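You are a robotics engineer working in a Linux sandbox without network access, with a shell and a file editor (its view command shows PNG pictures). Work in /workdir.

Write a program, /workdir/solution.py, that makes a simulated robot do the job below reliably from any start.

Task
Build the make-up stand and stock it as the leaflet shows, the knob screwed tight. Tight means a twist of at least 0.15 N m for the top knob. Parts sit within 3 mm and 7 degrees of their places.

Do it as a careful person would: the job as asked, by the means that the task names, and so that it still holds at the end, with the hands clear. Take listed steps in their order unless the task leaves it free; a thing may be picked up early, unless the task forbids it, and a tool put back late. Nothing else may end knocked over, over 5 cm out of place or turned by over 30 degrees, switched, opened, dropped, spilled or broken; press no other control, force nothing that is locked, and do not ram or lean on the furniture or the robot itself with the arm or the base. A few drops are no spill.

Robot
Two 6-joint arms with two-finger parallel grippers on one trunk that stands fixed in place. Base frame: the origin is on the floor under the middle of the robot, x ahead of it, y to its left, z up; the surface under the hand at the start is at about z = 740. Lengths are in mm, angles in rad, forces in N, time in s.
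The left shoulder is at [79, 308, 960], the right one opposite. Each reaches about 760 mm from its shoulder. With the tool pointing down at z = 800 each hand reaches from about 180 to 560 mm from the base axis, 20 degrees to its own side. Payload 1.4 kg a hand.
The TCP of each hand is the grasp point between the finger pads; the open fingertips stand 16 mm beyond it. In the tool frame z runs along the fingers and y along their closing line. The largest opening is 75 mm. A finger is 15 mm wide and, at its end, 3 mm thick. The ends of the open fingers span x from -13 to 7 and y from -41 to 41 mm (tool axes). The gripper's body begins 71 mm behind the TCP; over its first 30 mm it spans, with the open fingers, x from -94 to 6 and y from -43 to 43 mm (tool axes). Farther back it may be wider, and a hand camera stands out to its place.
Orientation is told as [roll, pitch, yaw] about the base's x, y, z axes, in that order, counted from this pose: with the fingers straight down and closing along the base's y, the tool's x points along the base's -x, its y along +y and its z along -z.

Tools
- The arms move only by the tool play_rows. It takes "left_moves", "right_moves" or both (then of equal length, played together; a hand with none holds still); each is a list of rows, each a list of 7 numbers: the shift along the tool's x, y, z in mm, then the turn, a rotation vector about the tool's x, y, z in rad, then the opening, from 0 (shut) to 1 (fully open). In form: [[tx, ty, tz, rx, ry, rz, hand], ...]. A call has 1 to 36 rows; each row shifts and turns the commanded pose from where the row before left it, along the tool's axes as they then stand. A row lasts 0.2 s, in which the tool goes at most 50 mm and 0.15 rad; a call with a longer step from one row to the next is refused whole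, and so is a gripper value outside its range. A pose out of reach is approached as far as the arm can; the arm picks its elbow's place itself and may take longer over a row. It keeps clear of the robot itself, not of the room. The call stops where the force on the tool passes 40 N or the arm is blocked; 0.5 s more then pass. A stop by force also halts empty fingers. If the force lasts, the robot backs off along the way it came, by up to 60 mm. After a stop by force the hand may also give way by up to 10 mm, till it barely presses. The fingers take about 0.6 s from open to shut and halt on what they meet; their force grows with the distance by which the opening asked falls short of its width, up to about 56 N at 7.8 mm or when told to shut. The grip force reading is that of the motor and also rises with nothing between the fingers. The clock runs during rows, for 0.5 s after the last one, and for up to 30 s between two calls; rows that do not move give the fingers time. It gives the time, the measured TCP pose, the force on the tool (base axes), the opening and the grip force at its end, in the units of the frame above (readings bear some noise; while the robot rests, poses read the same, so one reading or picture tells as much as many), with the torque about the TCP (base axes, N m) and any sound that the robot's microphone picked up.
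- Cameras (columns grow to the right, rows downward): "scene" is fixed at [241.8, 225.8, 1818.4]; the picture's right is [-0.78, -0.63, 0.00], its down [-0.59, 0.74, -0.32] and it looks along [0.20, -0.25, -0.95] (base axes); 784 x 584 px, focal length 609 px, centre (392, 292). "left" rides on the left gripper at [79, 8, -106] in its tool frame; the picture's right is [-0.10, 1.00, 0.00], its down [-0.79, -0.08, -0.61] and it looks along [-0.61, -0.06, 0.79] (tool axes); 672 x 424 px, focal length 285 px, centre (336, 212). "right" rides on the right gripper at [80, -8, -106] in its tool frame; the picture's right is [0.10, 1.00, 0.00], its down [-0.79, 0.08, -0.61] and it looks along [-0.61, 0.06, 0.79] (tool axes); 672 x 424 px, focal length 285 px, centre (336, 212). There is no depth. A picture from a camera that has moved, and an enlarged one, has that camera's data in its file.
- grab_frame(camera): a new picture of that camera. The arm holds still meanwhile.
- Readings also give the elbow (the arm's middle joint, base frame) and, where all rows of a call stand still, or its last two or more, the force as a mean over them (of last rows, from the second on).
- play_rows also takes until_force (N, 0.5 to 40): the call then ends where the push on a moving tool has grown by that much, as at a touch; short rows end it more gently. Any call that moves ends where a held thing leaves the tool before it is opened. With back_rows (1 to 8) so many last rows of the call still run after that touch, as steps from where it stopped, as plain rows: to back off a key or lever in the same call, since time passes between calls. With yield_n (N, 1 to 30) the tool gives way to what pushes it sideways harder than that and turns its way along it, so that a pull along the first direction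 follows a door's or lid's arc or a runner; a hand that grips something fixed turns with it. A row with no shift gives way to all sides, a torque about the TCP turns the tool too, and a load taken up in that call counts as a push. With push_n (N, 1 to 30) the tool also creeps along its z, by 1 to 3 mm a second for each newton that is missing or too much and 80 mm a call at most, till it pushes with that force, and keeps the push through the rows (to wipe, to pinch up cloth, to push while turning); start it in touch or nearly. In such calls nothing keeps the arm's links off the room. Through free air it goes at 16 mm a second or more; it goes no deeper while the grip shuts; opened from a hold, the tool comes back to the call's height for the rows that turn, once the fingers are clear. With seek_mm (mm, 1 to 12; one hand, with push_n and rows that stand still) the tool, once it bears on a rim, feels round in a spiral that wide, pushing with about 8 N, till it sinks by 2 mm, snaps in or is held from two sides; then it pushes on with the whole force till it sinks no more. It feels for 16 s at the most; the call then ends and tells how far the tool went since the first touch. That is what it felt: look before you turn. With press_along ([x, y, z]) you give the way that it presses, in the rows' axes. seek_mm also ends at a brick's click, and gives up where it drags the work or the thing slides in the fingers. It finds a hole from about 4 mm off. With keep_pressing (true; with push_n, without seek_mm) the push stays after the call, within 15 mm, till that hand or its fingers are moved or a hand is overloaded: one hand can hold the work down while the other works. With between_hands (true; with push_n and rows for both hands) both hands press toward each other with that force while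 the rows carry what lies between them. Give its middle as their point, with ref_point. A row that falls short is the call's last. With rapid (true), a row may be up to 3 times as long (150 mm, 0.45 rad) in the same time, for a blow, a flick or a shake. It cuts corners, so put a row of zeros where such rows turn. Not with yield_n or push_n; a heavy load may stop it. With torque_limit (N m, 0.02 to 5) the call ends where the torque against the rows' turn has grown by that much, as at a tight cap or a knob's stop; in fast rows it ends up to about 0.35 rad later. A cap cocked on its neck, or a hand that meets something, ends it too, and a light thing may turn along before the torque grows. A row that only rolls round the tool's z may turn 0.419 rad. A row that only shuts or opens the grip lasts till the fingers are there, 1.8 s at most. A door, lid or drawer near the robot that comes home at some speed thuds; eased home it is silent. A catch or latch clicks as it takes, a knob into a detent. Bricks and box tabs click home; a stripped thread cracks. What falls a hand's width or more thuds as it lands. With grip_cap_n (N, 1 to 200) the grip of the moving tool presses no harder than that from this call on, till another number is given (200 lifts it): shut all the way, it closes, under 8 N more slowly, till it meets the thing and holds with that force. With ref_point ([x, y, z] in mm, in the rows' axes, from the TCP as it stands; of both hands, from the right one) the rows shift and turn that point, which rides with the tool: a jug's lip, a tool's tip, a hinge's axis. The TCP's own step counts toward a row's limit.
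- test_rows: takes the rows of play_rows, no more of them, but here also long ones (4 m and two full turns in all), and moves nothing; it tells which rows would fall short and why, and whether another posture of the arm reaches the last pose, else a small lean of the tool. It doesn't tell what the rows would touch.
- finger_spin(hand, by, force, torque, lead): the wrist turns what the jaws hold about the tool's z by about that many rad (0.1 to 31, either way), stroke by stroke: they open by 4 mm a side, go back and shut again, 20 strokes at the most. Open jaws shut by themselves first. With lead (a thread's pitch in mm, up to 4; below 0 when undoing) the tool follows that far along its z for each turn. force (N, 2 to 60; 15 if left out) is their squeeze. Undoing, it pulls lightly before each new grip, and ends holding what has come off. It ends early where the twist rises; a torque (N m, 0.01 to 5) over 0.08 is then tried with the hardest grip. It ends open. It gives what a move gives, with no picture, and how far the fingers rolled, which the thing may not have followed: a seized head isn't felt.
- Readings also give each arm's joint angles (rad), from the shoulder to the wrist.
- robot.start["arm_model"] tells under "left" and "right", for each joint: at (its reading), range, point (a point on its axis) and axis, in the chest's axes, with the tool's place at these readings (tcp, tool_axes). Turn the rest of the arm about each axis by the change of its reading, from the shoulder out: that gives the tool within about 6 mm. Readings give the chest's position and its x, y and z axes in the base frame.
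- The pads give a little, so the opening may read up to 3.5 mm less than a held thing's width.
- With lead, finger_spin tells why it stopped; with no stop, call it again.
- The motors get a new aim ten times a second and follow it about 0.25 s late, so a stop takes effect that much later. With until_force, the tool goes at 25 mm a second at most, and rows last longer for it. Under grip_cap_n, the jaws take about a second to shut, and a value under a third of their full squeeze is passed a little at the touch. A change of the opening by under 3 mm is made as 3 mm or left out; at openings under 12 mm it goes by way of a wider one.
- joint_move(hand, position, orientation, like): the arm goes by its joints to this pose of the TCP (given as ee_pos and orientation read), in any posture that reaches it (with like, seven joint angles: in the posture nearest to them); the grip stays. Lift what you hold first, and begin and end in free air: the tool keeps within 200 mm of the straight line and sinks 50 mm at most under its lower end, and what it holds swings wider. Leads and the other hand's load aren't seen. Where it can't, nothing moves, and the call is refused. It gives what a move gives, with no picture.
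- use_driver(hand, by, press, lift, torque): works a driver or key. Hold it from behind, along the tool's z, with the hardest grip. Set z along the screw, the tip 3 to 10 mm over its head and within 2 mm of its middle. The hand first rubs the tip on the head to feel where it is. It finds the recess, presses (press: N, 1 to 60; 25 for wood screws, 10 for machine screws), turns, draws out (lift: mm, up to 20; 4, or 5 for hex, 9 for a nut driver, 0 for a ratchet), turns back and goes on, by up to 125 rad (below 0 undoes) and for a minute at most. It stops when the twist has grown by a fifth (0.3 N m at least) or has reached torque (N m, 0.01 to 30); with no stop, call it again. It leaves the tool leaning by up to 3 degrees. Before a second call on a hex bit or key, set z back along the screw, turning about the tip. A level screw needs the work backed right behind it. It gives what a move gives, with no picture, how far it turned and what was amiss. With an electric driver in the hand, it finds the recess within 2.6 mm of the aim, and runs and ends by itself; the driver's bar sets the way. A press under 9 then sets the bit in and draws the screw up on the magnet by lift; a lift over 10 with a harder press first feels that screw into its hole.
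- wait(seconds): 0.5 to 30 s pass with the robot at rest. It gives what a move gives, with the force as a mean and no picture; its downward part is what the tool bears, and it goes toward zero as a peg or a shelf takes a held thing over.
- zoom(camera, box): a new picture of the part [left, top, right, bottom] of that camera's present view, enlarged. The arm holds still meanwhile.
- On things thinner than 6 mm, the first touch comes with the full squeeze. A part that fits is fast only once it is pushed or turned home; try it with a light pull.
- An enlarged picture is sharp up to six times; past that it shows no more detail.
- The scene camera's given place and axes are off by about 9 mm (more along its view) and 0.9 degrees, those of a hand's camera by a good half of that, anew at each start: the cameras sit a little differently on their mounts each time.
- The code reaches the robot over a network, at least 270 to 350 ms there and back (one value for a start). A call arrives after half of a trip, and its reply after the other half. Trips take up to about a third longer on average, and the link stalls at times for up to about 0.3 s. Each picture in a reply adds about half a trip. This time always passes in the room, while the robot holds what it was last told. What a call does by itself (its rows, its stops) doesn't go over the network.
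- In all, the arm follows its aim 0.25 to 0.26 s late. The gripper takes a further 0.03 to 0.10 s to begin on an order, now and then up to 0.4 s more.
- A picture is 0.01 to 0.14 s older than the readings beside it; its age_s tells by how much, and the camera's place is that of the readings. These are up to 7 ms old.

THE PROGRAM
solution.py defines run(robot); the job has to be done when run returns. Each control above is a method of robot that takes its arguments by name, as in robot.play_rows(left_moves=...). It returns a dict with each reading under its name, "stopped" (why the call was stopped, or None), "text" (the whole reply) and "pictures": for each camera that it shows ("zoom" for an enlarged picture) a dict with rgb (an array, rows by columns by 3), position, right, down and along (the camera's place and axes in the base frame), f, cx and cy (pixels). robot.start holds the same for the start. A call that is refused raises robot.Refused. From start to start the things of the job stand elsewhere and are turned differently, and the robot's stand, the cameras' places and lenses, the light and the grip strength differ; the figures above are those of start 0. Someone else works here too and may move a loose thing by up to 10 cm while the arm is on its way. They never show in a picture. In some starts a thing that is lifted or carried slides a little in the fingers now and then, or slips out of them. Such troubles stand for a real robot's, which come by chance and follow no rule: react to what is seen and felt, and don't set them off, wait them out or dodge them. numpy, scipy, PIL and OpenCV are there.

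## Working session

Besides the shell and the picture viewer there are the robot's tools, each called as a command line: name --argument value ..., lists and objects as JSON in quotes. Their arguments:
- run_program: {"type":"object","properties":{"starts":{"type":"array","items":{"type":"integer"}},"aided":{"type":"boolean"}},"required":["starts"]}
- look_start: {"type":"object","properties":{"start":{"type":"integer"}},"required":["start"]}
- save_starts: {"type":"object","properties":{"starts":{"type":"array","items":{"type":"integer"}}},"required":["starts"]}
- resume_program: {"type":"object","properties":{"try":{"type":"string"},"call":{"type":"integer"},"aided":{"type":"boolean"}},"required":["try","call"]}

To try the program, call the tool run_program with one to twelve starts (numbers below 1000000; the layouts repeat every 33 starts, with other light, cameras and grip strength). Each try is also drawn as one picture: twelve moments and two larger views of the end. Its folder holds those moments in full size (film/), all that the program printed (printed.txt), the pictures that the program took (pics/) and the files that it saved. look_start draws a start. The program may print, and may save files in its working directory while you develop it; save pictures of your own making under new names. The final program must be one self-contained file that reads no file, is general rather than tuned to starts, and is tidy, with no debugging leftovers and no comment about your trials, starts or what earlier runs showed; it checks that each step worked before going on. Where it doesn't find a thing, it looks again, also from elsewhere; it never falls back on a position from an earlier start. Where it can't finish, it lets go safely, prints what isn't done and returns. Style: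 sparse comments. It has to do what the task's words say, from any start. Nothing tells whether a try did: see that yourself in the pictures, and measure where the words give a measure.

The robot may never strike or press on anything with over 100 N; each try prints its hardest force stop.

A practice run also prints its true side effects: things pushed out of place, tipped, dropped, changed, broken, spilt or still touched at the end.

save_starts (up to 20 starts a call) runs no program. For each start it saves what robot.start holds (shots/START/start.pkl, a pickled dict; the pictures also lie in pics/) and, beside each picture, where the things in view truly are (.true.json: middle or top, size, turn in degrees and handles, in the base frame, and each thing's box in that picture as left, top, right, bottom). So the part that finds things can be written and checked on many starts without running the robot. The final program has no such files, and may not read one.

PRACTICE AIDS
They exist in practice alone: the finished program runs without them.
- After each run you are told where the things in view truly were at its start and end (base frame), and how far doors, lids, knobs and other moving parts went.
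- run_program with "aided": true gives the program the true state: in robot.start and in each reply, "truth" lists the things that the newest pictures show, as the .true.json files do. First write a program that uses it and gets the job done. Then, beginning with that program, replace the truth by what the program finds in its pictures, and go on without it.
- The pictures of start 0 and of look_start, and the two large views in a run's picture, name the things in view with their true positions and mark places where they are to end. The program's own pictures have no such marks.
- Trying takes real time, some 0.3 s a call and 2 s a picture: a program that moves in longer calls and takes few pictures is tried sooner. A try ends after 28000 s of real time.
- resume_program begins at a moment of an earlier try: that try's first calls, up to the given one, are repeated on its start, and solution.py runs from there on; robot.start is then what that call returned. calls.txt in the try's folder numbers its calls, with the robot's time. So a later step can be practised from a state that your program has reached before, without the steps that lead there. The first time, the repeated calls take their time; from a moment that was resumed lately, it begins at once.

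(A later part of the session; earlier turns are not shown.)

```bash
cd /workdir; cat src/kin.py src/shapes.py
```

```text
from collections import namedtuple

import numpy as np
from scipy.spatial.transform import Rotation as Rot

DOWN = np.diag([-1.0, 1.0, -1.0])
UP = np.array([0.0, 0.0, 1.0])
SIDE = {"left": 1.0, "right": -1.0}
DEG = np.pi / 180


def about(axis, a):
    i, j = (axis + 1) % 3, (axis + 2) % 3
    R = np.zeros(np.shape(a) + (3, 3))
    R[..., axis, axis] = 1
    R[..., i, i] = R[..., j, j] = np.cos(a)
    R[..., j, i] = np.sin(a)
    R[..., i, j] = -R[..., j, i]
    return R


def rx(a):
    return about(0, a)


def ry(a):
    return about(1, a)


def rz(a):
    return about(2, a)


def pose(R=None, p=(0, 0, 0)):
    R = np.eye(3) if R is None else R
    T = np.zeros(np.broadcast_shapes(R.shape[:-2], np.shape(p)[:-1]) + (4, 4))
    T[..., :3, :3], T[..., :3, 3], T[..., 3, 3] = R, p, 1
    return T


def inv(T):
    R = np.swapaxes(T[..., :3, :3], -1, -2)
    return pose(R, -(R @ T[..., :3, 3:])[..., 0])


def apply(T, pts):
    if T.ndim == 2:
        return np.asarray(pts, float) @ T[:3, :3].T + T[:3, 3]
    return np.asarray(pts, float) @ np.swapaxes(T[..., :3, :3], -1, -2) + T[..., None, :3, 3]


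def expm(v):
    return Rot.from_rotvec(np.array(v)).as_matrix()


def logm(R):
    return Rot.from_matrix(R).as_rotvec()


def nudge(T, x):
    x = np.asarray(x, float)
    return T @ pose(expm(x[..., 3:]), x[..., :3])


def offset(A, B):
    D = inv(A) @ B
    return np.concatenate([D[..., :3, 3], logm(D[..., :3, :3])], -1)


def adjoint(T):
    """Turns a twist in T's own axes into the same motion in its parent's."""
    R = T[:3, :3]
    return np.block([[R, np.cross(T[:3, 3], R.T).T], [np.zeros((3, 3)), R]])


def raised(T, height):
    return pose(None, np.multiply.outer(height, UP)) @ T


def heading(T):
    return np.arctan2(T[..., 1, 0], T[..., 0, 0])


def tilt(T):
    return np.arccos(np.clip(T[..., 2, 2], -1, 1))


def norm(v):
    return np.linalg.norm(v, axis=-1)


def wrap(a, period=2 * np.pi):
    return (a + period / 2) % period - period / 2


def tool_axes(yaw, lean):
    """Fingers leaning forward by lean from straight down, closing along a level line."""
    return rz(yaw) @ ry(-np.asarray(lean)) @ DOWN


def read_pose(reply, hand):
    r, p, y = reply[hand + "_orientation"]
    return pose(rz(y) @ ry(p) @ rx(r) @ DOWN, reply[hand + "_ee_pos"])


LOW = np.array([-2.58, -1.535, 0.035, -1.535, 0.035, -2.059])
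HIGH = np.array([3.01, 2.059, 3.054, 1.535, 3.106, 2.059])
UPPER, FORE, WRIST, HAND, OFFSET = 264.0, np.hypot(245.0, 60.0), 74.0, 166.25, 44.0
CRANK = np.arctan2(60.0, 245.0)


def shoulder(hand):
    return np.array([60, 300 * SIDE[hand], 960])


def forward(hand, q):
    """Frames of the six joints' links and of the tool."""
    s, q = SIDE[hand], np.moveaxis(np.asarray(q), -1, 0)
    T1 = pose(rz(-s * q[0]), shoulder(hand))
    T2 = T1 @ pose(ry(q[1]), (20, 0, 0))
    T3 = T2 @ pose(ry(q[2] - np.pi / 2), (0, 0, UPPER))
    T4 = T3 @ pose(ry(q[3]), (245, 0, 60))
    T5 = T4 @ pose(rz(s * (q[4] - np.pi / 2)), (WRIST, 0, 0))
    T6 = T5 @ pose(rx(-s * q[5]))
    return [T1, T2, T3, T4, T5, T6, T6 @ pose(ry(np.pi / 2), (HAND, 0, -OFFSET))]


def solve(hand, T):
    """Joint angles for tool poses (elbow up) and their least distance from a limit; below 0 is out of reach."""
    s = SIDE[hand]
    w = T[..., :3, 3] - HAND * T[..., :3, 2] - OFFSET * T[..., :3, 0] - shoulder(hand)
    turn = np.arctan2(w[..., 1], w[..., 0])
    R = rz(-turn) @ T[..., :3, :3]
    swing = np.arcsin(np.clip(R[..., 1, 2], -1, 1))
    pitch = np.arctan2(-R[..., 2, 2], R[..., 0, 2])
    roll = rz(-swing) @ ry(-pitch) @ R @ ry(-np.pi / 2)
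    a = norm(w[..., :2]) - 20 - WRIST * np.cos(pitch)
    b = w[..., 2] + WRIST * np.sin(pitch)
    d = np.hypot(a, b)
    bend = np.arccos(np.clip((d * d - UPPER ** 2 - FORE ** 2) / (2 * UPPER * FORE), -1, 1))
    q1 = np.arctan2(a, b) - np.arctan2(FORE * np.sin(bend), UPPER + FORE * np.cos(bend))
    q2 = bend + CRANK
    q = np.stack([-s * turn, q1, q2, pitch - q1 - q2 + np.pi / 2, np.pi / 2 + s * swing,
                  -s * np.arctan2(roll[..., 2, 1], roll[..., 1, 1])], -1)
    return q, np.minimum(np.minimum(q - LOW, HIGH - q).min(-1) - 0.07, (UPPER + FORE - d) / 100)
from vis import *

TABLE = 740.0
QUARTER = np.pi / 2


def large_tier(detail=True):
    s = Shape(period=QUARTER if detail else None)
    s.tube(88, 0, 4)
    s.cup(88, 20, 84)
    if not detail:
        return s
    s.rough = large_tier(False)
    s.box((0, 0, 10), (13, 13, 10))
    s.square(12.8, 20.3)
    s.square(6.4, 20.3, -1)
    for k in range(4):
        R = rz(k * QUARTER)
        s.cup(23.1, 9, 20.15, (R @ rz(np.pi / 4) @ (56, 0, 0))[:2])
        for a, b in ((13, 26.2), (67.7, 84)):
            for side in (-1, 1):
                s.box(R @ ((a + b) / 2, side * 4.7, 9), ((b - a) / 2, 1.8, 9), R)
                s.line(R @ (a, side * 6.6, 20.4), R @ (b, side * 6.6, 20.4), R[:, 1] * side, 4)
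                s.line(R @ (a, side * 2.9, 17.9), R @ (b, side * 2.9, 17.9), -R[:, 1] * side, 4)
    return s


def small_tier(detail=True):
    s = Shape(period=QUARTER if detail else None)
    s.tube(73, 0, 4)
    s.circle(73, 4)
    if not detail:
        return s
    s.rough = small_tier(False)
    s.box((0, 0, 13), (14, 14, 13))
    s.square(13.9, 26)
    s.square(6.3, 26, -1)
    for k in range(8):
        r, bore = (14.3, 11.0) if k % 2 else (17.85, 14.5)
        s.cup(r, 17.5, bore, (rz(k * np.pi / 4) @ (53, 0, 0))[:2])
    return s


def base(detail=True):
    s = Shape("light", 0, QUARTER if detail else None, soft=0.6)
    s.drum(65, 0, 12, foot=1, head=1, n=3)
    s.ink("gold")
    s.drum(3.9, 118, 132, head=1, n=6)
    s.patch("gold", 6, 25, 110)
    if detail:
        s.rough = base(False)
        s.block(np.array((0, 0, 65)), (5.8, 5.8, 53), 0.5, 3)
    else:
        s.drum(7, 12, 118, n=40)
    return s


def jar():
    s = Shape("red", soft=1)
    s.drum(19.3, 0, 24.3, foot=2)
    s.circle(19.6, 24.3, UP)
    s.ink("light")
    s.drum(19.55, 24.3, 38, head=2, n=5)
    s.circle(18.9, 37.6, n=20)
    s.patch("white", 15, 38)
    s.patch("pink", 19.3, 6, 20)
    return s


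def varnish():
    s = Shape("red", soft=1)
    s.drum(13.3, 0, 34, foot=2, head=3)
    s.circle(8.3, 35.4, UP)
    s.ink("light", 0)
    s.drum(8.2, 34, 68, head=1, n=7)
    s.patch("white", 5, 68)
    s.patch("red", 13.3, 18, 31)
    s.patch("red", 11.5, 34.5)
    return s


def lipstick():
    s = Shape("light", -1, soft=1)
    s.drum(10.05, 0, 72, foot=1, head=1.5, n=18)
    s.ink("gold")
    s.circle(10.2, 23.1, -UP)
    s.circle(10.2, 28.9, UP)
    s.patch("navy", 10, 36, 66)
    s.patch("navy", 7, 72)
    return s


def knob():
    s = Shape("gold", soft=1)
    s.drum(10.7, 0, 17, foot=0.5, n=6)
    s.drum(14.2, 17, 30, head=2.5, n=6)
    s.patch("gold", 14.2, 19, 27)
    s.patch("gold", 10, 30)
    return s


def panel():
    s = Shape("green", period=np.pi, soft=0.6)
    s.block(38 * UP, (34.55, 2.4, 38), 1)
    return s


RACK_SLOTS = [pose(None, (0, 38 * (k - 1.5), 8)) for k in range(4)]


@lru_cache
def rack(full=()):
    s = Shape("gold", period=np.pi, soft=0.6)
    s.block(4 * UP, (29.8, 70, 4), 0.5)
    for slot in RACK_SLOTS:
        s.ink("light", 0)
        for side in (-1, 1):
            s.box(slot[:3, 3] + (0, side * 6.1, 3), (30, 2.7, 11))
            for y, out in ((3.4, -1), (8.8, 1)):
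                s.line(*apply(slot, [(-30, side * y, 14), (30, side * y, 14)]), (0, side * out, 0), 6)
    s.ink("green")
    for k in full:
        s.block(RACK_SLOTS[k][:3, 3] + 38 * UP, (34.55, 2.4, 38), 1, foot=False)
    return s


def leaflet():
    s = Shape("light", 1, 2 * np.pi)
    R = ry(0.455)
    s.box(R @ (10, 0, 152), (10, 208, 156), R)
    s.line((0, -270, 0), (0, 270, 0), -R[:, 2], 40)
    s.ink("light", 0)
    for side in (-1, 1):
        s.line(R @ (0, side * 204, -30), R @ (0, side * 204, 330), (0, side, 0), 25)
    return s


SHAPES = {"large tier": large_tier(), "small tier": small_tier(), "base": base(), "jar": jar(), "varnish": varnish(),
          "lipstick": lipstick(), "knob": knob(), "panel": panel(), "rack": rack(), "leaflet": leaflet()}

# One finger, along the tool's z: thickness, and x of the back edge. The front edge stays near x = 7.
FINGER_Z = np.array([-66, -50, -40, -30, -22, -15, -8, 0, 7, 13, 16.0])
FINGER_THICK = np.array([26, 20.56, 16.54, 12.47, 9.21, 6.36, 5.08, 3.75, 2.55, 1.6, 1.5])
FINGER_BACK = np.array([-94, -64, -51, -42.4, -36, -30.4, -24.8, -18.45, -12.3, -7, -4.0])


def finger_outline(gap):
    s = Shape("light", -1)
    for side in (-1, 1):
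        front = np.c_[7.2 - 0.012 * FINGER_Z, side * (gap / 2 + FINGER_THICK), FINGER_Z][1:-1]
        back = np.c_[FINGER_BACK, side * (gap / 2 + np.maximum(-FINGER_Z, 0) / 26), FINGER_Z][3:-1]
        for pts, out in ((front, (0, side, 0)), (back, (-1, 0, 0))):
            for a, b in zip(pts, pts[1:]):
                s.line(a, b, out, 4)
        s.line((4.6, side * (gap / 2 + 0.3), 16), (4.6, side * (gap / 2 + 1.3), 16), UP, 6)
    return s


def finger_hulls(gap):
    """Convex pieces of the gripper as its own camera sees it."""
    hulls = [np.array([(x, y, z) for x in (8, -90) for y in (-45, 45) for z in (-58, -100)], float)]
    for side in (-1, 1):
        for part in (slice(0, 6), slice(5, 11)):
            z, t, back = FINGER_Z[part], FINGER_THICK[part], FINGER_BACK[part]
            front = np.where(z > 14, 4.6, 7.5)
            hulls.append(np.vstack([np.c_[x, side * (gap / 2 + y), z] for x, y in ((front, 0 * t), (front, t), (back, 0 * t))]))
    return hulls


@lru_cache(64)
def gripper_balls(gap):
    """Rows of place and radius that fill the fingers, the gripper's body and its camera."""
    z = np.r_[16, 13, 10, 7, 4:-31:-4, -34:-67:-6]
    thick, back = np.interp(z, FINGER_Z, FINGER_THICK), np.interp(z, FINGER_Z, FINGER_BACK)
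    rows = []
    for zk, t, b in zip(z, thick, back):
        for x in np.linspace(b, 7 if zk < 14 else 4.6, 3 if zk > 0 else 5):
            rows += [(x, side * (gap / 2 + y), zk, 0) for side in (-1, 1) for y in ((t,) if t < 3 else (0, t))]
    rows += [(x, y, zk, 14) for x in np.linspace(-82, -6, 5) for y in np.linspace(-40, 40, 5) for zk in (-76, -95)]
    rows += [(x, y, -118, 9) for x in range(10, 75, 12) for y in (-6, 6)]
    rows += [(*p, 5) for p in apply(pose(ry(-0.66), (87, 0, -115)), np.mgrid[-1:2, -1:2, -1:2].reshape(3, -1).T * (8, 16, 8))]
    return np.array(rows, float)


# For each link, rows of place and radius.
LINK_BALLS = {1: [(0, 0, z, 52) for z in np.linspace(-20, UPPER, 7)],
              2: [(x, 0, min(x, 60), 44) for x in np.linspace(0, 245, 8)],
              3: [(20, 0, 20, 40), (74, 0, 55, 40), (74, 0, 0, 40)],
              5: [(30, 0, 0, 38), (60, 0, 0, 42)]}


def link_balls(frames):
    return (np.concatenate([apply(frames[k], np.array(b)[:, :3]) for k, b in LINK_BALLS.items()], -2),
            np.array([row[3] for b in LINK_BALLS.values() for row in b], float))
```

```bash
cd /workdir; cat src/vis.py
```

```text
from functools import cached_property, lru_cache
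from itertools import permutations

import cv2
import numpy as np
from kin import *

CHANNELS = {"light": (1 / 3, 1 / 3, 1 / 3), "green": (-1, 2, -1), "red": (1.2, -1.2, 0), "gold": (0.6, 0.6, -1.2)}
NAMES = list(CHANNELS)
CUBE = np.array([(x, y, z) for x in (-1, 1) for y in (-1, 1) for z in (-1, 1)], float)
# Ranges of brightness, red over green and green over blue.
TINTS = {"white": ((1.15, 9), (-0.1, 0.1), (-0.1, 0.1)), "pink": ((0.25, 9), (0.09, 0.6), (-0.1, 0.16)),
         "red": ((0, 1.2), (0.5, 9), (-0.2, 0.18)), "navy": ((0, 0.6), (-0.25, 0.15), (-9, -0.05)),
         "gold": ((0.2, 9), (0.04, 0.45), (0.17, 9)), "green": ((0.15, 9), (-9, -0.07), (0.03, 9))}


class View:
    """One picture with its lens; T is the camera's given pose, mask marks what the robot hides."""

    def __init__(self, pic, white=None):
        self.rgb = np.asarray(pic["rgb"])
        self.h, self.w = self.rgb.shape[:2]
        self.f = float(pic["f"])
        self.c = np.array([pic["cx"], pic["cy"]], float) - 0.5
        axes = np.array([pic["right"], pic["down"], pic["along"]], float).T
        self.T = pose(Rot.from_matrix(axes).as_matrix(), pic["position"])
        self.mask = np.zeros((self.h, self.w), np.uint8)
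        img = self.rgb.astype(np.float32)
        if white is None:
            px = img[::4, ::4].reshape(-1, 3)
            px = px[px.sum(1) >= np.median(px.sum(1))]
            white = np.median(px / (px.mean(1, keepdims=True) + 1), 0) + 1e-3
        self.white = white
        self.img = img / np.float32(white)
        small = cv2.resize(self.img.mean(2), None, fx=0.125, fy=0.125, interpolation=cv2.INTER_AREA)
        self.level = cv2.resize(cv2.GaussianBlur(small, (0, 0), 2.5), (self.w, self.h)) + 10
        self.grey = np.median(small) + 1
        self.cache = {}

    def project(self, pts):
        pts = np.asarray(pts, float)
        return pts[..., :2] / np.maximum(pts[..., 2:], 1.0) * self.f + self.c

    def ray(self, uv):
        uv = np.asarray(uv, float)
        return np.concatenate([(uv - self.c) / self.f, np.ones(uv.shape[:-1] + (1,))], -1)

    def shows(self, pts, margin=3, masked=True):
        u, v = self.project(pts).T
        ok = (pts[:, 2] > 15) & (u > margin) & (v > margin) & (u < self.w - 1 - margin) & (v < self.h - 1 - margin)
        if masked:
            ok[ok] = self.mask[v[ok].round().astype(int), u[ok].round().astype(int)] == 0
        return ok

    def cover(self, pts, grow):
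        """Masks the hull of these points, widened by grow mm."""
        pts = pts[pts[:, 2] > 10]
        if len(pts) > 2:
            hull = cv2.convexHull(np.clip(self.project(pts), -9000, 9000).astype(np.int32))
            cv2.fillConvexPoly(self.mask, hull, 1)
            cv2.polylines(self.mask, [hull], True, 1, int(2 * grow * self.f / np.median(pts[:, 2])) + 3)

    def blot(self, pts, radii):
        for (u, v), z, r in zip(np.clip(self.project(pts), -9000, 9000), pts[:, 2], radii):
            if z > r + 5:
                cv2.circle(self.mask, (int(u), int(v)), int(r * self.f / z) + 1, 1, -1)

    def slopes(self, k, blur):
        if (k, blur) not in self.cache:
            img = cv2.GaussianBlur(self.img @ np.float32(CHANNELS[NAMES[k]]), (0, 0), blur)
            self.cache[k, blur] = cv2.merge(
                [cv2.Sobel(img, cv2.CV_32F, *d) * (blur * 2.5 / 8) / self.level for d in ((1, 0), (0, 1))])
        return self.cache[k, blur]


def sample(img, uv):
    uv = uv.astype(np.float32)
    return cv2.remap(img, uv[..., 0], uv[..., 1], cv2.INTER_LINEAR, borderMode=cv2.BORDER_CONSTANT)


def table(n, *cols):
    return np.hstack([np.broadcast_to(np.atleast_2d(c), (n, np.atleast_2d(c).shape[1])) for c in cols]).astype(float)


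class Shape:
    """Solids, and edges across which a colour channel falls (sign 1), rises (-1) or just changes (0)."""

    def __init__(self, channel="light", sign=1, period=None, soft=0.0):
        self.tubes, self.boxes, self.flanks = [], [], []
        self.marks, self.corners = np.zeros((0, 11)), np.zeros((0, 15))
        self.period, self.soft, self.rough, self.patches = period, soft, None, []
        self.ink(channel, sign)

    def ink(self, channel, sign=1):
        self.pen = (NAMES.index(channel), sign)

    def edge(self, pts, along, out, face, fillet):
        """With a second face, the edge counts only where it forms the outline."""
        if face is None:
            self.marks = np.vstack([self.marks, table(len(pts), pts, along, out, self.pen)])
        else:
            self.corners = np.vstack([self.corners, table(len(pts), pts, along, out, self.pen, face, fillet)])

    def circle(self, r, z, out=1, face=None, fillet=0.0, at=(0, 0), n=None):
        n = n or int(np.clip(r * 1.5, 24, 90))
        a = (np.arange(n) + 0.5) * 2 * np.pi / n
        u = np.c_[np.cos(a), np.sin(a), 0 * a]
        self.edge(u * r + (*at, z), np.cross(UP, u), u * out if np.isscalar(out) else out + 1e-3 * u,
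                  face and face * UP, fillet)

    def line(self, a, b, out, n=5, face=None, fillet=0.0):
        a, b = np.asarray(a, float), np.asarray(b, float)
        t = np.linspace(0.12, 0.88, n)[:, None]
        self.edge(a + t * (b - a), (b - a) / norm(b - a), out, face, fillet)

    def square(self, half, z, out=1):
        for k in range(4):
            R = rz(k * np.pi / 2)
            self.line(R @ (half, -half, z), R @ (half, half, z), R[:, 0] * out, 7)

    def tube(self, r, z0, z1, bore=0.0, at=(0, 0)):
        self.tubes.append((*at, z0, z1, r, bore))

    def cup(self, r, z, bore, at=(0, 0)):
        self.tube(r, 0, z, bore, at)
        self.circle(r, z, at=at)
        self.circle(bore, z, -1, at=at)

    def drum(self, r, z0, z1, foot=None, head=None, n=10):
        """A round solid with its flanks, and the outline of each end for which a fillet is given."""
        self.tube(r, z0, z1)
        self.flanks.append((z0 + 0.12 * (z1 - z0), z1 - 0.12 * (z1 - z0), r, self.pen, n))
        for z, face, fillet in ((z0, -1, foot), (z1, 1, head)):
            if fillet is not None:
                self.circle(r, z, face=face, fillet=fillet, n=max(28, int(r * 1.5)))

    def box(self, middle, half, R=None):
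        self.boxes.append((pose(R, middle), np.asarray(half, float)))

    def block(self, middle, half, fillet=0.0, gap=5.0, foot=True):
        """A box with its outline."""
        self.box(middle, half)
        E = np.eye(3)
        for i, j, k in ((0, 1, 2), (1, 2, 0), (2, 0, 1)):
            for a, b in ((1, 1), (1, -1), (-1, 1), (-1, -1)):
                p = middle + a * half[j] * E[j] + b * half[k] * E[k]
                if foot or p[2] >= middle[2]:
                    self.line(p - half[i] * E[i], p + half[i] * E[i], a * E[j], max(3, int(2 * half[i] / gap + 0.3)),
                              b * E[k], fillet)

    def patch(self, tint, r, z0, z1=None):
        """Colour of a round side from z0 to z1, or of a level top at z0."""
        u = rz(np.arange(16) * np.pi / 8)[:, :, 0]
        if z1 is None:
            self.patches.append((tint, np.vstack([u * r, u * r / 2]) + z0 * UP, np.tile(UP, (32, 1))))
        else:
            self.patches.append((tint, np.vstack([u * r + z * UP for z in np.linspace(z0, z1, 4)]), np.tile(u, (4, 1))))

    @cached_property
    def bounds(self):
        """Radius and height of an upright cylinder that holds the solids."""
        rims = [(np.hypot(x, y) + r, z1) for x, y, _, z1, r, _ in self.tubes]
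        for T, half in self.boxes:
            rims += [(np.hypot(x, y), z) for x, y, z in apply(T, CUBE * half)]
        return np.max(rims, 0)

    @cached_property
    def skin(self):
        pts = np.vstack([self.marks[:, :3], self.corners[:, :3]])
        pts = pts[np.linspace(0, len(pts) - 1, 50).astype(int)]
        return np.vstack([pts, pts * (1, 1, 0)])

    def outline(self, eye):
        """Rows of point, direction, outward, channel and sign as seen from eye, and which of them exist."""
        C = self.corners
        a, b, fillet = C[:, 6:9], C[:, 11:14], C[:, 14:]
        n = np.cross(C[:, 3:6], eye - C[:, :3] + fillet * (a + b))
        n *= np.sign((n * (a + b)).sum(1, keepdims=True)) / (norm(n)[:, None] + 1e-9)
        rows = [self.marks, np.c_[C[:, :3] + fillet * (n - a - b), C[:, 3:6], n, C[:, 9:11]]]
        for z0, z1, r, pen, count in self.flanks:
            for side in (-1, 1):
                turn = np.arctan2(eye[1], eye[0]) + side * np.arccos(min(r / (np.hypot(*eye[:2]) + 1e-9), 1.0))
                u = rz(turn)[:, 0]
                rows.append(table(count, u * r + np.linspace(z0, z1, count)[:, None] * UP, UP, u, pen))
        E = np.vstack(rows)
        real = np.ones(len(E), bool)
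        real[len(self.marks):][:len(C)] = np.minimum((n * a).sum(1), (n * b).sum(1)) > 0
        return E, real

    def hides(self, pts, eye, grow=0.0):
        d = eye - pts
        length = norm(d)
        d = d / length[:, None]
        d = np.where(np.abs(d) < 1e-9, 1e-9, d)
        hit = np.zeros(len(pts), bool)
        for T, half in self.boxes:
            p, v = (pts - T[:3, 3]) @ T[:3, :3], d @ T[:3, :3] + 1e-12
            a, b = (-half - grow - p) / v, (half + grow - p) / v
            hit |= np.minimum(np.maximum(a, b).min(1), length) - np.maximum(np.minimum(a, b).max(1), 0) > 0.4
        flat = d[:, 0] ** 2 + d[:, 1] ** 2
        for x, y, z0, z1, r, bore in self.tubes:
            p = pts[:, :2] - (x, y)
            mid = -(p * d[:, :2]).sum(1) / flat
            miss = (p * p).sum(1) - mid ** 2 * flat
            a, b = (z0 - grow - pts[:, 2]) / d[:, 2], (z1 + grow - pts[:, 2]) / d[:, 2]
            lo, hi = np.maximum(np.minimum(a, b), 0), np.minimum(np.maximum(a, b), length)

            def chord(radius):
                w = np.sqrt(np.maximum(radius ** 2 - miss, 0) / flat)
                return np.maximum(np.minimum(hi, mid + w) - np.maximum(lo, mid - w), 0)

            hit |= chord(r + grow - 0.15) - (chord(bore - grow) if bore else 0) > 0.4
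        return hit

    def distance(self, pts):
        """Signed distance from the solids."""
        best = np.full(len(pts), np.inf)
        gaps = [np.abs((pts - T[:3, 3]) @ T[:3, :3]) - half for T, half in self.boxes]
        for x, y, z0, z1, r, bore in self.tubes:
            rho = np.hypot(pts[:, 0] - x, pts[:, 1] - y)
            gaps.append(np.c_[np.maximum(rho - r, bore - rho if bore else -r), np.maximum(z0 - pts[:, 2], pts[:, 2] - z1)])
        for g in gaps:
            best = np.minimum(best, norm(np.maximum(g, 0)) + np.minimum(g.max(1), 0))
        return best


def seen_edges(view, shape, T, screens=()):
    """Edges of a shape at T (camera axes) that nothing hides."""
    eye = inv(T)[:3, 3]
    E, real = shape.outline(eye)
    E = E[real & view.shows(apply(T, E[:, :3]))]
    E = E[~shape.hides(E[:, :3], eye, -shape.soft)]
    for other, U, grow in screens:
        if len(E):
            E = E[~other.hides(apply(inv(U) @ T, E[:, :3]), inv(U)[:3, 3], grow)]
    return E


def colour(view, shape, T, screens=()):
    """How well the picture shows the shape's colours, from 0 to 1."""
    eye, shares = inv(T)[:3, 3], []
    for tint, pts, out in shape.patches:
        P = apply(T, pts)
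        ok = view.shows(P) & (((eye - pts) * out).sum(1) > 0.25 * norm(eye - pts)) & ~shape.hides(pts, eye, -1.0)
        for other, U, grow in screens:
            ok &= ~other.hides(apply(inv(U), P), inv(U)[:3, 3], grow)
        if ok.sum() >= 4:
            r, g, b = sample(view.img, view.project(P[ok])[:, None])[:, 0].T
            mean = (r + g + b) / 3
            values = (mean / view.grey, (r - g) / (mean + 8), (g - b) / (mean + 8))
            shares.append(np.all([(lo < v) & (v < hi) for v, (lo, hi) in zip(values, TINTS[tint])], 0).mean())
    return np.mean(shares) if shares else 0.5 if shape.patches else 1.0


def in_picture(view, E, T):
    P = apply(T, E[:, :3])
    uv = view.project(P)
    along = view.project(P + 0.1 * E[:, 3:6] @ T[:3, :3].T) - uv
    out = view.project(P + 0.1 * E[:, 6:9] @ T[:3, :3].T) - uv
    n = np.c_[-along[:, 1], along[:, 0]] / (norm(along)[:, None] + 1e-9)
    return P, uv, n * np.where((n * out).sum(1) < 0, -1, 1)[:, None]


def strength(view, E, n, uv, blur):
    """How much each edge shows at the pixels uv (edges by trials), from 0 to 1."""
    out = np.zeros(uv.shape[:2], np.float32)
    for k in np.unique(E[:, 9]).astype(int):
        m = E[:, 9] == k
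        g = sample(view.slopes(k, blur), uv[m])
        nx, ny, sign = (a.astype(np.float32)[:, None] for a in (n[m, 0], n[m, 1], E[m, 10]))
        fall = -(g[..., 0] * nx + g[..., 1] * ny)
        fall = np.where(sign == 0, np.abs(fall), np.maximum(fall * sign, 0))
        fall *= (fall ** 2 / (g[..., 0] ** 2 + g[..., 1] ** 2 + 1e-6)) ** 2
        out[m] = fall / (fall + 0.12)
    return out


def match(view, E, T, reach, blur):
    """For each edge the offset of the best nearby step in the picture along its normal, and its weight."""
    P, uv, n = in_picture(view, E, T)
    step = blur * 0.7
    s = np.arange(-np.ceil(reach / step) - 1, np.ceil(reach / step) + 2) * step
    g = strength(view, E, n, uv[:, None] + n[:, None] * s[:, None], blur)
    a, b, c = g[:, :-2], g[:, 1:-1], g[:, 2:]
    peak = np.where((b >= a) & (b > c), b, 0) * np.exp(-(s[1:-1] / reach) ** 2)
    i, k = np.arange(len(E)), peak.argmax(1)
    a, b, c = a[i, k], b[i, k], c[i, k]
    off = s[1:-1][k] + step * np.clip(0.5 * (a - c) / np.minimum(a - 2 * b + c, -1e-9), -0.5, 0.5)
    return P, uv, n, off, np.where(peak[i, k] > 0.05, b, 0)


def pixel_rates(view, pts, T, n):
    """Pixels along n by which points of a shape move for each unit of its twist."""
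    P = apply(T, pts)
    J = np.c_[n, -(n * P[:, :2]).sum(1) / P[:, 2]] * (view.f / P[:, 2:]) @ T[:3, :3]
    return np.c_[J, np.cross(pts, J)]


Fit = namedtuple("Fit", "T quality count info")


def fit(view, shape, T, prior, spread, screens=(), reaches=(5, 3, 2, 2)):
    """Pose of a shape (camera axes) from its edges; spread is the prior's covariance. All edges may lie a bit outward."""
    W = np.zeros((7, 7))
    W[:6, :6], W[6, 6] = np.linalg.inv(spread), (0.25 + 0.1 * view.f / T[2, 3]) ** -2
    swell = 0.0
    for reach in reaches:
        E = seen_edges(view, shape, T, screens)
        if not len(E):
            return Fit(T, 0.0, 0, np.zeros((6, 6)))
        P, uv, n, off, w = match(view, E, T, reach, 1.0 if reach <= 4 else 1.6)
        goal = uv + n * off[:, None]
        for _ in range(3):
            r = ((goal - view.project(apply(T, E[:, :3]))) * n).sum(1) - swell
            J = np.c_[pixel_rates(view, E[:, :3], T, n), np.ones(len(E))]
            k = w / (1 + (r / (0.4 * reach)) ** 2) ** 2 / (0.4 * reach) ** 2
            H = J.T @ (J * k[:, None]) + W
            step = np.linalg.solve(H, J.T @ (k * r) + W @ np.r_[offset(T, prior), -swell])
            T, swell = nudge(T, step[:6]), swell + step[6]
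    good = (np.abs(r) < 1.2 + 0.15 * view.f / P[:, 2]) & (w > 0.15)
    return Fit(T, good.mean(), len(good), (H - W)[:6, :6] - np.outer(H[6, :6], H[6, :6]) / H[6, 6])


def search(view, shape, poses, reach, screens=(), step=2.0, most=200):
    """Slides each pose over the picture by up to reach pixels; gives (score, pose), best first."""
    s = np.arange(-np.ceil(reach / step), np.ceil(reach / step) + 1) * step
    shifts = np.stack(np.meshgrid(s, s), -1).reshape(-1, 2)
    results = []
    for T in poses:
        E = seen_edges(view, shape, T, screens)
        if len(E) < 8:
            continue
        E = E[np.linspace(0, len(E) - 1, min(len(E), most)).astype(int)]
        P, uv, n = in_picture(view, E, T)
        score = strength(view, E, n, uv[:, None] + shifts, max(1.0, 0.6 * step)).sum(0) / (len(E) + 6)
        k = score.argmax()
        centre = P.mean(0)
        moved = T.copy()
        moved[:3, 3] += view.ray(view.project(centre) + shifts[k]) * centre[2] - centre
        results.append((float(score[k]), moved))
    return sorted(results, key=lambda r: -r[0])


def register(view, shape, prior, spread, screens=(), grain=2.0):
    """Fits a shape after trying out the shifts, and the two other motions, that its spread allows."""
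    E = seen_edges(view, shape, prior, screens)
    if len(E) < 10:
        return Fit(prior, 0.0, 0, np.zeros((6, 6)))
    values, axes = np.linalg.eigh(spread)
    L = axes * np.sqrt(np.maximum(values, 0))
    _, _, n = in_picture(view, E, prior)
    du, dv = (pixel_rates(view, E[:, :3], prior, np.tile(e, (len(E), 1))) @ L for e in np.eye(2))
    reach = 3 * max(norm(du.mean(0)), norm(dv.mean(0)))
    _, sizes, ways = np.linalg.svd((n[:, :1] * (du - du.mean(0)) + n[:, 1:] * (dv - dv.mean(0))) / np.sqrt(len(E)), False)
    counts = np.minimum((2.5 * sizes[:2] / (1.5 * grain) + 0.3).astype(int), (8, 2))
    starts = [prior]
    if reach > 4 or counts.any():
        grid = np.stack(np.meshgrid(*(np.arange(-k, k + 1) * 2.5 / (k + 0.5) for k in counts)), -1).reshape(-1, 2)
        found = search(view, shape, nudge(prior, grid @ ways[:2] @ L.T), min(reach, 120), screens, max(grain, reach / 22))
        starts = [T for score, T in found[:3] if score > 0.85 * found[0][0]] or starts
    fits = [fit(view, shape, T, prior, spread, screens, (7, 5, 3, 2, 2) if reach > 20 else (5, 3, 2, 2)) for T in starts]
    return max(fits, key=lambda f: f.quality - 0.004 * surprise(offset(prior, f.T), spread))


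def surprise(x, spread):
    return x @ np.linalg.solve(spread, x)


def scan(view, shape, camera, low, high, z, yaws=(0.0,), step=2.0, most=90):
    """Tries a shape all over a level rectangle; gives (score, pose in the world), best first."""
    V, results = inv(camera), []
    blocks = [(np.asarray(low, float), np.asarray(high, float))]
    while blocks:
        low, high = blocks.pop()
        middle = np.r_[(low + high) / 2, z]
        far = norm(middle - camera[:3, 3])
        k = (high - low).argmax()
        if high[k] - low[k] > max(0.16 * far, 30):
            blocks += [(low, np.where(np.arange(2) == k, middle[:2], high)), (np.where(np.arange(2) == k, middle[:2], low), high)]
            continue
        pitch = max(step * far / view.f, 2.0)
        xs, ys = (np.arange(a + pitch / 2, b + pitch / 2, pitch) for a, b in zip(low, high))
        grid = np.stack(np.meshgrid(xs, ys, [z], indexing="ij"), -1).reshape(-1, 3)
        shifts = ((grid - middle) @ V[:3, :3].T).astype(np.float32)
        for yaw in yaws:
            T = V @ pose(rz(yaw), middle)
            E, real = shape.outline(inv(T)[:3, 3])
            E = E[real & (apply(T, E[:, :3])[:, 2] > 20)]
            E = E[~shape.hides(E[:, :3], inv(T)[:3, 3], -shape.soft)]
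            if len(E) < 8 or not view.shows(apply(T, E[:, :3]), -60, False).any():
                continue
            E = E[np.linspace(0, len(E) - 1, min(len(E), most)).astype(int)]
            P, _, n = in_picture(view, E, T)
            uv = view.project(P[:, None] + shifts)
            clear = sample(1 - view.mask, uv)
            score = (strength(view, E, n, uv, min(round(0.6 * pitch * view.f / far, 0), 3.0)) * clear).sum(0) / (0.7 * clear.sum(0) + 0.3 * len(E))
            score = score.reshape(len(xs), len(ys)).astype(np.float32)
            peaks = np.flatnonzero(score >= cv2.dilate(score, np.ones((7, 7), np.uint8)))
            for i in peaks[np.argsort(-score.flat[peaks])][:4]:
                results.append((float(score.flat[i]), pose(rz(yaw), grid[i])))
    return sorted(results, key=lambda r: -r[0])
```

run_program --starts '[6,8]'

```text
start 6: the program ran to its end; ended at 306 s after 158 calls; force stops 0; side effects: none; picture: runs/015_start6/film.png
truly, at the start (base frame, mm): large tier middle [470.0, 310.0, 750.0], turned -87.0 degrees; small tier middle [480.0, -85.0, 753.0], turned -79.0 degrees; divider panel middle [368.0, 451.0, 786.0], turned -68.0 degrees; night cream jar middle [304.0, 449.0, 759.0], turned -62.0 degrees; nail varnish bottle middle [573.0, 134.0, 774.0], turned 74.0 degrees; navy lipstick middle [550.0, 55.0, 776.0], turned -134.0 degrees; divider panel middle [404.0, 465.0, 786.0], turned -68.0 degrees; night cream jar middle [633.0, 479.0, 759.0], turned -90.0 degrees; nail varnish bottle middle [286.0, -201.0, 774.0], turned -147.0 degrees; navy lipstick middle [298.0, -253.0, 776.0], turned 112.0 degrees; divider panel middle [439.0, 480.0, 786.0], turned -68.0 degrees; night cream jar middle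 [289.0, 189.0, 759.0], turned 97.0 degrees; nail varnish bottle middle [313.0, -81.0, 774.0], turned -168.0 degrees; navy lipstick middle [431.0, -358.0, 776.0], turned 19.0 degrees; divider panel middle [474.0, 494.0, 786.0], turned -68.0 degrees; night cream jar middle [325.0, 24.0, 759.0], turned -63.0 degrees
truly, at the end (base frame, mm): large tier middle [440.0, 100.0, 764.0], turned -94.0 degrees; small tier middle [480.0, -85.0, 753.0], turned -79.0 degrees; divider panel middle [437.0, 52.0, 796.0], turned 86.0 degrees; night cream jar middle [304.0, 449.0, 759.0], turned -62.0 degrees; nail varnish bottle middle [573.0, 134.0, 774.0], turned 74.0 degrees; navy lipstick middle [550.0, 55.0, 776.0], turned -134.0 degrees; divider panel middle [443.0, 148.0, 796.0], turned -94.0 degrees; night cream jar middle [633.0, 479.0, 759.0], turned -90.0 degrees; nail varnish bottle middle [286.0, -201.0, 774.0], turned -147.0 degrees; navy lipstick middle [298.0, -253.0, 776.0], turned 112.0 degrees; divider panel middle [391.0, 103.0, 796.0], turned 176.0 degrees; night cream jar middle [289.0, 189.0, 759.0], turned 97.0 degrees; nail varnish bottle middle [313.0, -81.0, 774.0], turned -168.0 degrees; navy lipstick middle [431.0, -358.0, 776.0], turned 19.0 degrees; divider panel middle [490.0, 96.0, 796.0], turned 176.0 degrees; night cream jar middle [288.0, 65.0, 759.0], turned -54.0 degrees
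tion.py", line 5, in body
    for k in ORDER[:5]: j.fill(k)
                        ~~~~~~^^^
  File "/workdir/src/job.py", line 333, in fill
    self.take(move)
    ~~~~~~~~~^^^^^^
  File "/workdir/src/job.py", line 236, in take
    raise Trouble("the grip is amiss")
arm.Trouble: the grip is amiss

missing [] seated 5 real 570 158 60

start 8: the program ran to its end; ended at 582 s after 313 calls; force stops 0; side effects: mo knob is still touched; mo knob does not stay where it was left; picture: runs/015_start8/film.png
truly, at the start (base frame, mm): large tier middle [481.0, 228.0, 750.0], turned -87.0 degrees; small tier middle [414.0, -126.0, 753.0], turned -179.0 degrees; divider panel middle [418.0, 425.0, 786.0], turned -60.0 degrees; night cream jar middle [313.0, 436.0, 759.0], turned 61.0 degrees; nail varnish bottle middle [270.0, -229.0, 774.0], turned -148.0 degrees; navy lipstick middle [490.0, -356.0, 776.0], turned -28.0 degrees; divider panel middle [451.0, 445.0, 786.0], turned -60.0 degrees; night cream jar middle [286.0, 344.0, 759.0], turned -147.0 degrees; nail varnish bottle middle [429.0, -320.0, 774.0], turned -173.0 degrees; navy lipstick middle [582.0, -284.0, 776.0], turned 42.0 degrees; divider panel middle [484.0, 464.0, 786.0], turned -60.0 degrees; night cream jar middle [590.0, -31.0, 759.0], turned 42.0 degrees; nail varnish bottle middle [466.0, -266.0, 774.0], turned 58.0 degrees; navy lipstick middle [642.0, -196.0, 776.0], turned 24.0 degrees; divider panel middle [517.0, 483.0, 786.0], turned -60.0 degrees; night cream jar middle [292.0, -112.0, 759.0], turned -62.0 degrees
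truly, at the end (base frame, mm): large tier middle [440.0, 50.0, 764.0], turned -94.0 degrees; small tier middle [440.0, 50.0, 847.0], turned -91.0 degrees; divider panel middle [437.0, 2.0, 796.0], turned -94.0 degrees; night cream jar middle [398.0, 14.0, 777.0], turned -116.0 degrees; nail varnish bottle middle [270.0, -229.0, 774.0], turned -148.0 degrees; navy lipstick middle [490.0, -356.0, 776.0], turned -28.0 degrees; divider panel middle [391.0, 53.0, 796.0], turned -4.0 degrees; nail varnish bottle middle [429.0, -320.0, 774.0], turned -173.0 degrees; navy lipstick middle [582.0, -284.0, 776.0], turned 42.0 degrees; divider panel middle [444.0, 98.0, 796.0], turned -94.0 degrees; nail varnish bottle middle [466.0, -266.0, 774.0], turned 58.0 degrees; divider panel middle [489.0, 46.0, 796.0], turned -4.0 degrees; night cream jar middle [405.0, 92.0, 777.0], turned -50.0 degrees; nail varnish bottle middle [398.0, -255.0, 774.0], turned -128.0 degrees; navy lipstick middle [283.0, -298.0, 776.0], turned -153.0 degrees; top knob middle [441.0, 50.0, 885.0], turned -49.0 degrees
)
    ~~~~~~~~~~~~~~~~~~~~~~~~~~~~~~~~~~~~~~~~~~~~~~~~~~~~~~~~~~~~~^^^^^^
  File "/workdir/src/job.py", line 259, in put
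    return self.screw(arm, fitting, grasp)
           ~~~~~~~~~~^^^^^^^^^^^^^^^^^^^^^
  File "/workdir/src/job.py", line 306, in screw
    raise Trouble("knob")
arm.Trouble: knob

missing [] seated 10 real 1060 313 124
```

```bash
cd /workdir; grep '##' runs/015_start6/log.txt | cut -c1-150 | tail -42; tail -42 runs/015_start6/log.txt | cut -c1-200
```

```text
## c61 t126 at grasp [ 0.1 -0.2 -1. ] [-0.2 -0.1  0.1]
## c62 t128 gap 4.0 of 5
## c66 t134 look True True [ 5.1 18.6 37.7] [-0.5  0.2 -0.6]
## c70 t140 look False True [-0.2  0.5 21.6] [0.  0.1 0. ]
## c72 t143 look False True [-0.4 -0.2  9. ] [-0.1  0.1  0. ]
## c76 t149 put [ 0.3  0.3 -0.8] [0.2 0.2 0.1]
## c76 t149 MOVE panel [427.1 486.4] left lean 15 score 35 to [385.2 107.8 758. ]
## c78 t154 seen True [-0.1  0.2  0. ]
## c81 t158 at grasp [-2.3  0.  -0.2] [-0.2 -0.1 -0.3]
## c82 t160 gap 4.0 of 5
## c86 t168 look True True [-7.2  5.4 53.1] [ 0.4 -0.2  0.8]
## c90 t174 look True True [ 1.9 -0.6 22.1] [-0.2 -1.4 -0. ]
## c92 t177 look True True [ 0.  -0.6 21.3] [ 0.1 -0.4 -0.1]
## c94 t180 look True True [0.1 0.1 7.9] [-0.  -0.3 -0.1]
## c98 t186 put [-0.   0.3  0.1] [ 0.1 -0.4 -0.3]
## c98 t186 MOVE panel [461.5 501.2] left lean 15 score 36 to [481.6 102.6 758.1]
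## c100 t191 seen True [ 0.1 -0.  -0. ]
## c103 t196 at grasp [-2.2 -0.4 -1.5] [-0.2 -0.5 -0.8]
## c104 t197 gap 4.0 of 5
## c108 t205 look True True [ 5.7 20.9 37.8] [0.2 0.1 6.9]
## c111 t210 look False True [ 0.7  0.5 22.4] [-0.1 -0.3  0. ]
## c113 t212 look False True [ 0.3 -0.3 21.4] [ 0.1  0.1 -0.1]
## c115 t215 look False True [-0.4 -0.1 13.9] [ 0.   0.1 -0.3]
## c115 t215 blocked
## c119 t222 look False True [-0.1 -0.6 22.3] [ 0.   0.1 -0.3]
## c121 t225 look False True [ 1.2 -0.2 11.3] [ 0.1 -0.1 -0.1]
## c126 t232 put [ 2.1 -0.2  0.1] [ 0.2 -0.4 -0.1]
## c126 t232 MOVE panel [355.8 457.2] left lean 0 score 36 to [430.5  56.7 758.2]
## c128 t238 seen True [ 0.1 -0.1 -0. ]
## c131 t242 at grasp [-0.9  0.1 -0.2] [-0.3  0.1 -0.4]
## c132 t244 gap 4.0 of 5
## c137 t262 look True True [  9.2 -17.4  45.7] [-0.3  0.   0.5]
## c140 t266 look False True [ 1.5 -0.5 21.5] [-0.2  0.  -0.1]
## c142 t269 look False True [-0.   0.3 19.5] [ 0.2  0.2 -0.2]
## c144 t271 look False True [ 0.2  0.3 10.8] [ 0.3  0.2 -0.2]
## c148 t278 put [ 0.2 -0.3 -0.4] [-0.4  0.2 -0.1]
## c148 t278 MOVE jar [279.5 192.6] right lean 49 score 29 to [469.9  63.8 758.2]
## c151 t294 seen True [-0.3  0.1  0.4]
## c154 t298 at grasp [-29.2  -2.7 -32.6] [-0.  -0.5  0.3]
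## c155 t300 at grasp [-38.9  -0.6 -31.2] [ 0.  -1.6  0.9]
## c156 t302 at grasp [-39.2   0.7 -31.5] [-0.1 -1.8  0.8]
## c158 t306 gap 0.0 of 39
## c142 t269 look False True [-0.   0.3 19.5] [ 0.2  0.2 -0.2]
  c143 t271 play l n5 [433.   46.4 832.6] F [-0.8  0.6  2.5] gap 4.0 59.6  
  p57 left f522 lar:0.93/176/s0/d0.4 bas:0.88/84/s1/d0.3
## c144 t271 look False True [ 0.2  0.3 10.8] [ 0.3  0.2 -0.2]
  c145 t274 play l n6 [433.2  46.3 820.6] F [-0.9  1.3  1.6] gap 4.0 59.9  
  c146 t275 play l n1 [433.2  46.7 819.3] F [ 1.4 -1.3  1.8] gap 26.0 0.1  
  c147 t278 play l n8 [428.3  50.  864.3] F [ 1.  -0.4 -2.5] gap 26.0 0.1  
  p58 left f285 lar:0.89/295/s3/d1.8 bas:0.90/92/s1/d0.3 pan:0.97/60/s3/d0.9 pan:0.81/58/s0/d0.4 pan:1.00/24/s2/d0.5 pan:0.98/42/s0/d0.6
## c148 t278 put [ 0.2 -0.3 -0.4] [-0.4  0.2 -0.1]
CHECKPOINT 148 real 535
## c148 t278 MOVE jar [279.5 192.6] right lean 49 score 29 to [469.9  63.8 758.2]
  c149 t287 play l n28 [ 85.8 537.7 990.9] F [0.6 0.9 3.2] gap 26.0 0.1  
  c150 t294 play r n31 [280.5 149.8 829.5] F [-1.5 -4.8  2.2] gap 52.6 0.2   right hand out of reach, approached as far as the arm can: row 27 (row 27: the arm would meet the robot's body; short by 12
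  p59 right f285 lar:0.84/122/s3/d2.3 rac:0.83/112/s1/d1.7 bas:0.73/77/s1/d0.7 pan:0.77/47/s0/d0.1 pan:1.00/22/s1/d0.6 pan:0.83/35/s0/d0.6 jar:0.83/36/s5/d1.6 jar:0.80/96/s4/d2.8 jar:0.86/95/s2/d1.1 j
## c151 t294 seen True [-0.3  0.1  0.4]
  c152 t295 play r n7 [280.3 150.2 829.6] F [-2.  -3.7  2.7] gap 52.6 0.1   right hand out of reach, approached as far as the arm can: row 1 (row 1: the arm would meet the robot's body; short by 7.0 m
  p60 right f747 jar:0.85/94/s1/d0.6
  c154 t298 play r n6 [288.  186.9 821.4] F [-1.2 -5.9  2.6] gap 52.6 0.1  
## c154 t298 at grasp [-29.2  -2.7 -32.6] [-0.  -0.5  0.3]
  c155 t300 play r n7 [291.7 193.6 828. ] F [-3.1 -6.   1.1] gap 52.6 0.0  
## c155 t300 at grasp [-38.9  -0.6 -31.2] [ 0.  -1.6  0.9]
  c156 t302 play r n6 [290.7 194.5 828.5] F [-2.1 -6.   1.4] gap 52.6 0.0  
## c156 t302 at grasp [-39.2   0.7 -31.5] [-0.1 -1.8  0.8]
  c157 t304 play r n6 [291.7 195.4 829.8] F [-2.9 -6.8  1.6] gap 52.6 0.0  
  c158 t306 play r n1 [291.9 195.7 830.1] F [-2.1 -2.7  1.1] gap 0.0 46.2  
## c158 t306 gap 0.0 of 39
Traceback (most recent call last):
  File "/workdir/src/rig.py", line 72, in start
    try: body(j)
         ~~~~^^^
  File "solution.py", line 5, in body
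    for k in ORDER[:5]: j.fill(k)
                        ~~~~~~^^^
  File "/workdir/src/job.py", line 333, in fill
    self.take(move)
    ~~~~~~~~~^^^^^^
  File "/workdir/src/job.py", line 236, in take
    raise Trouble("the grip is amiss")
arm.Trouble: the grip is amiss

left [-0.5 -0.8  0.3  1.9  0.5 -3.6  0.6  0.4  0.1] [ 0.7 -0.2 -0.5]
right [ 0.7 -0.7  0.1 -0.3 -1.3 -2.1  0.9  0.2  0.4] [ 1.5  0.5 -1.5]
```

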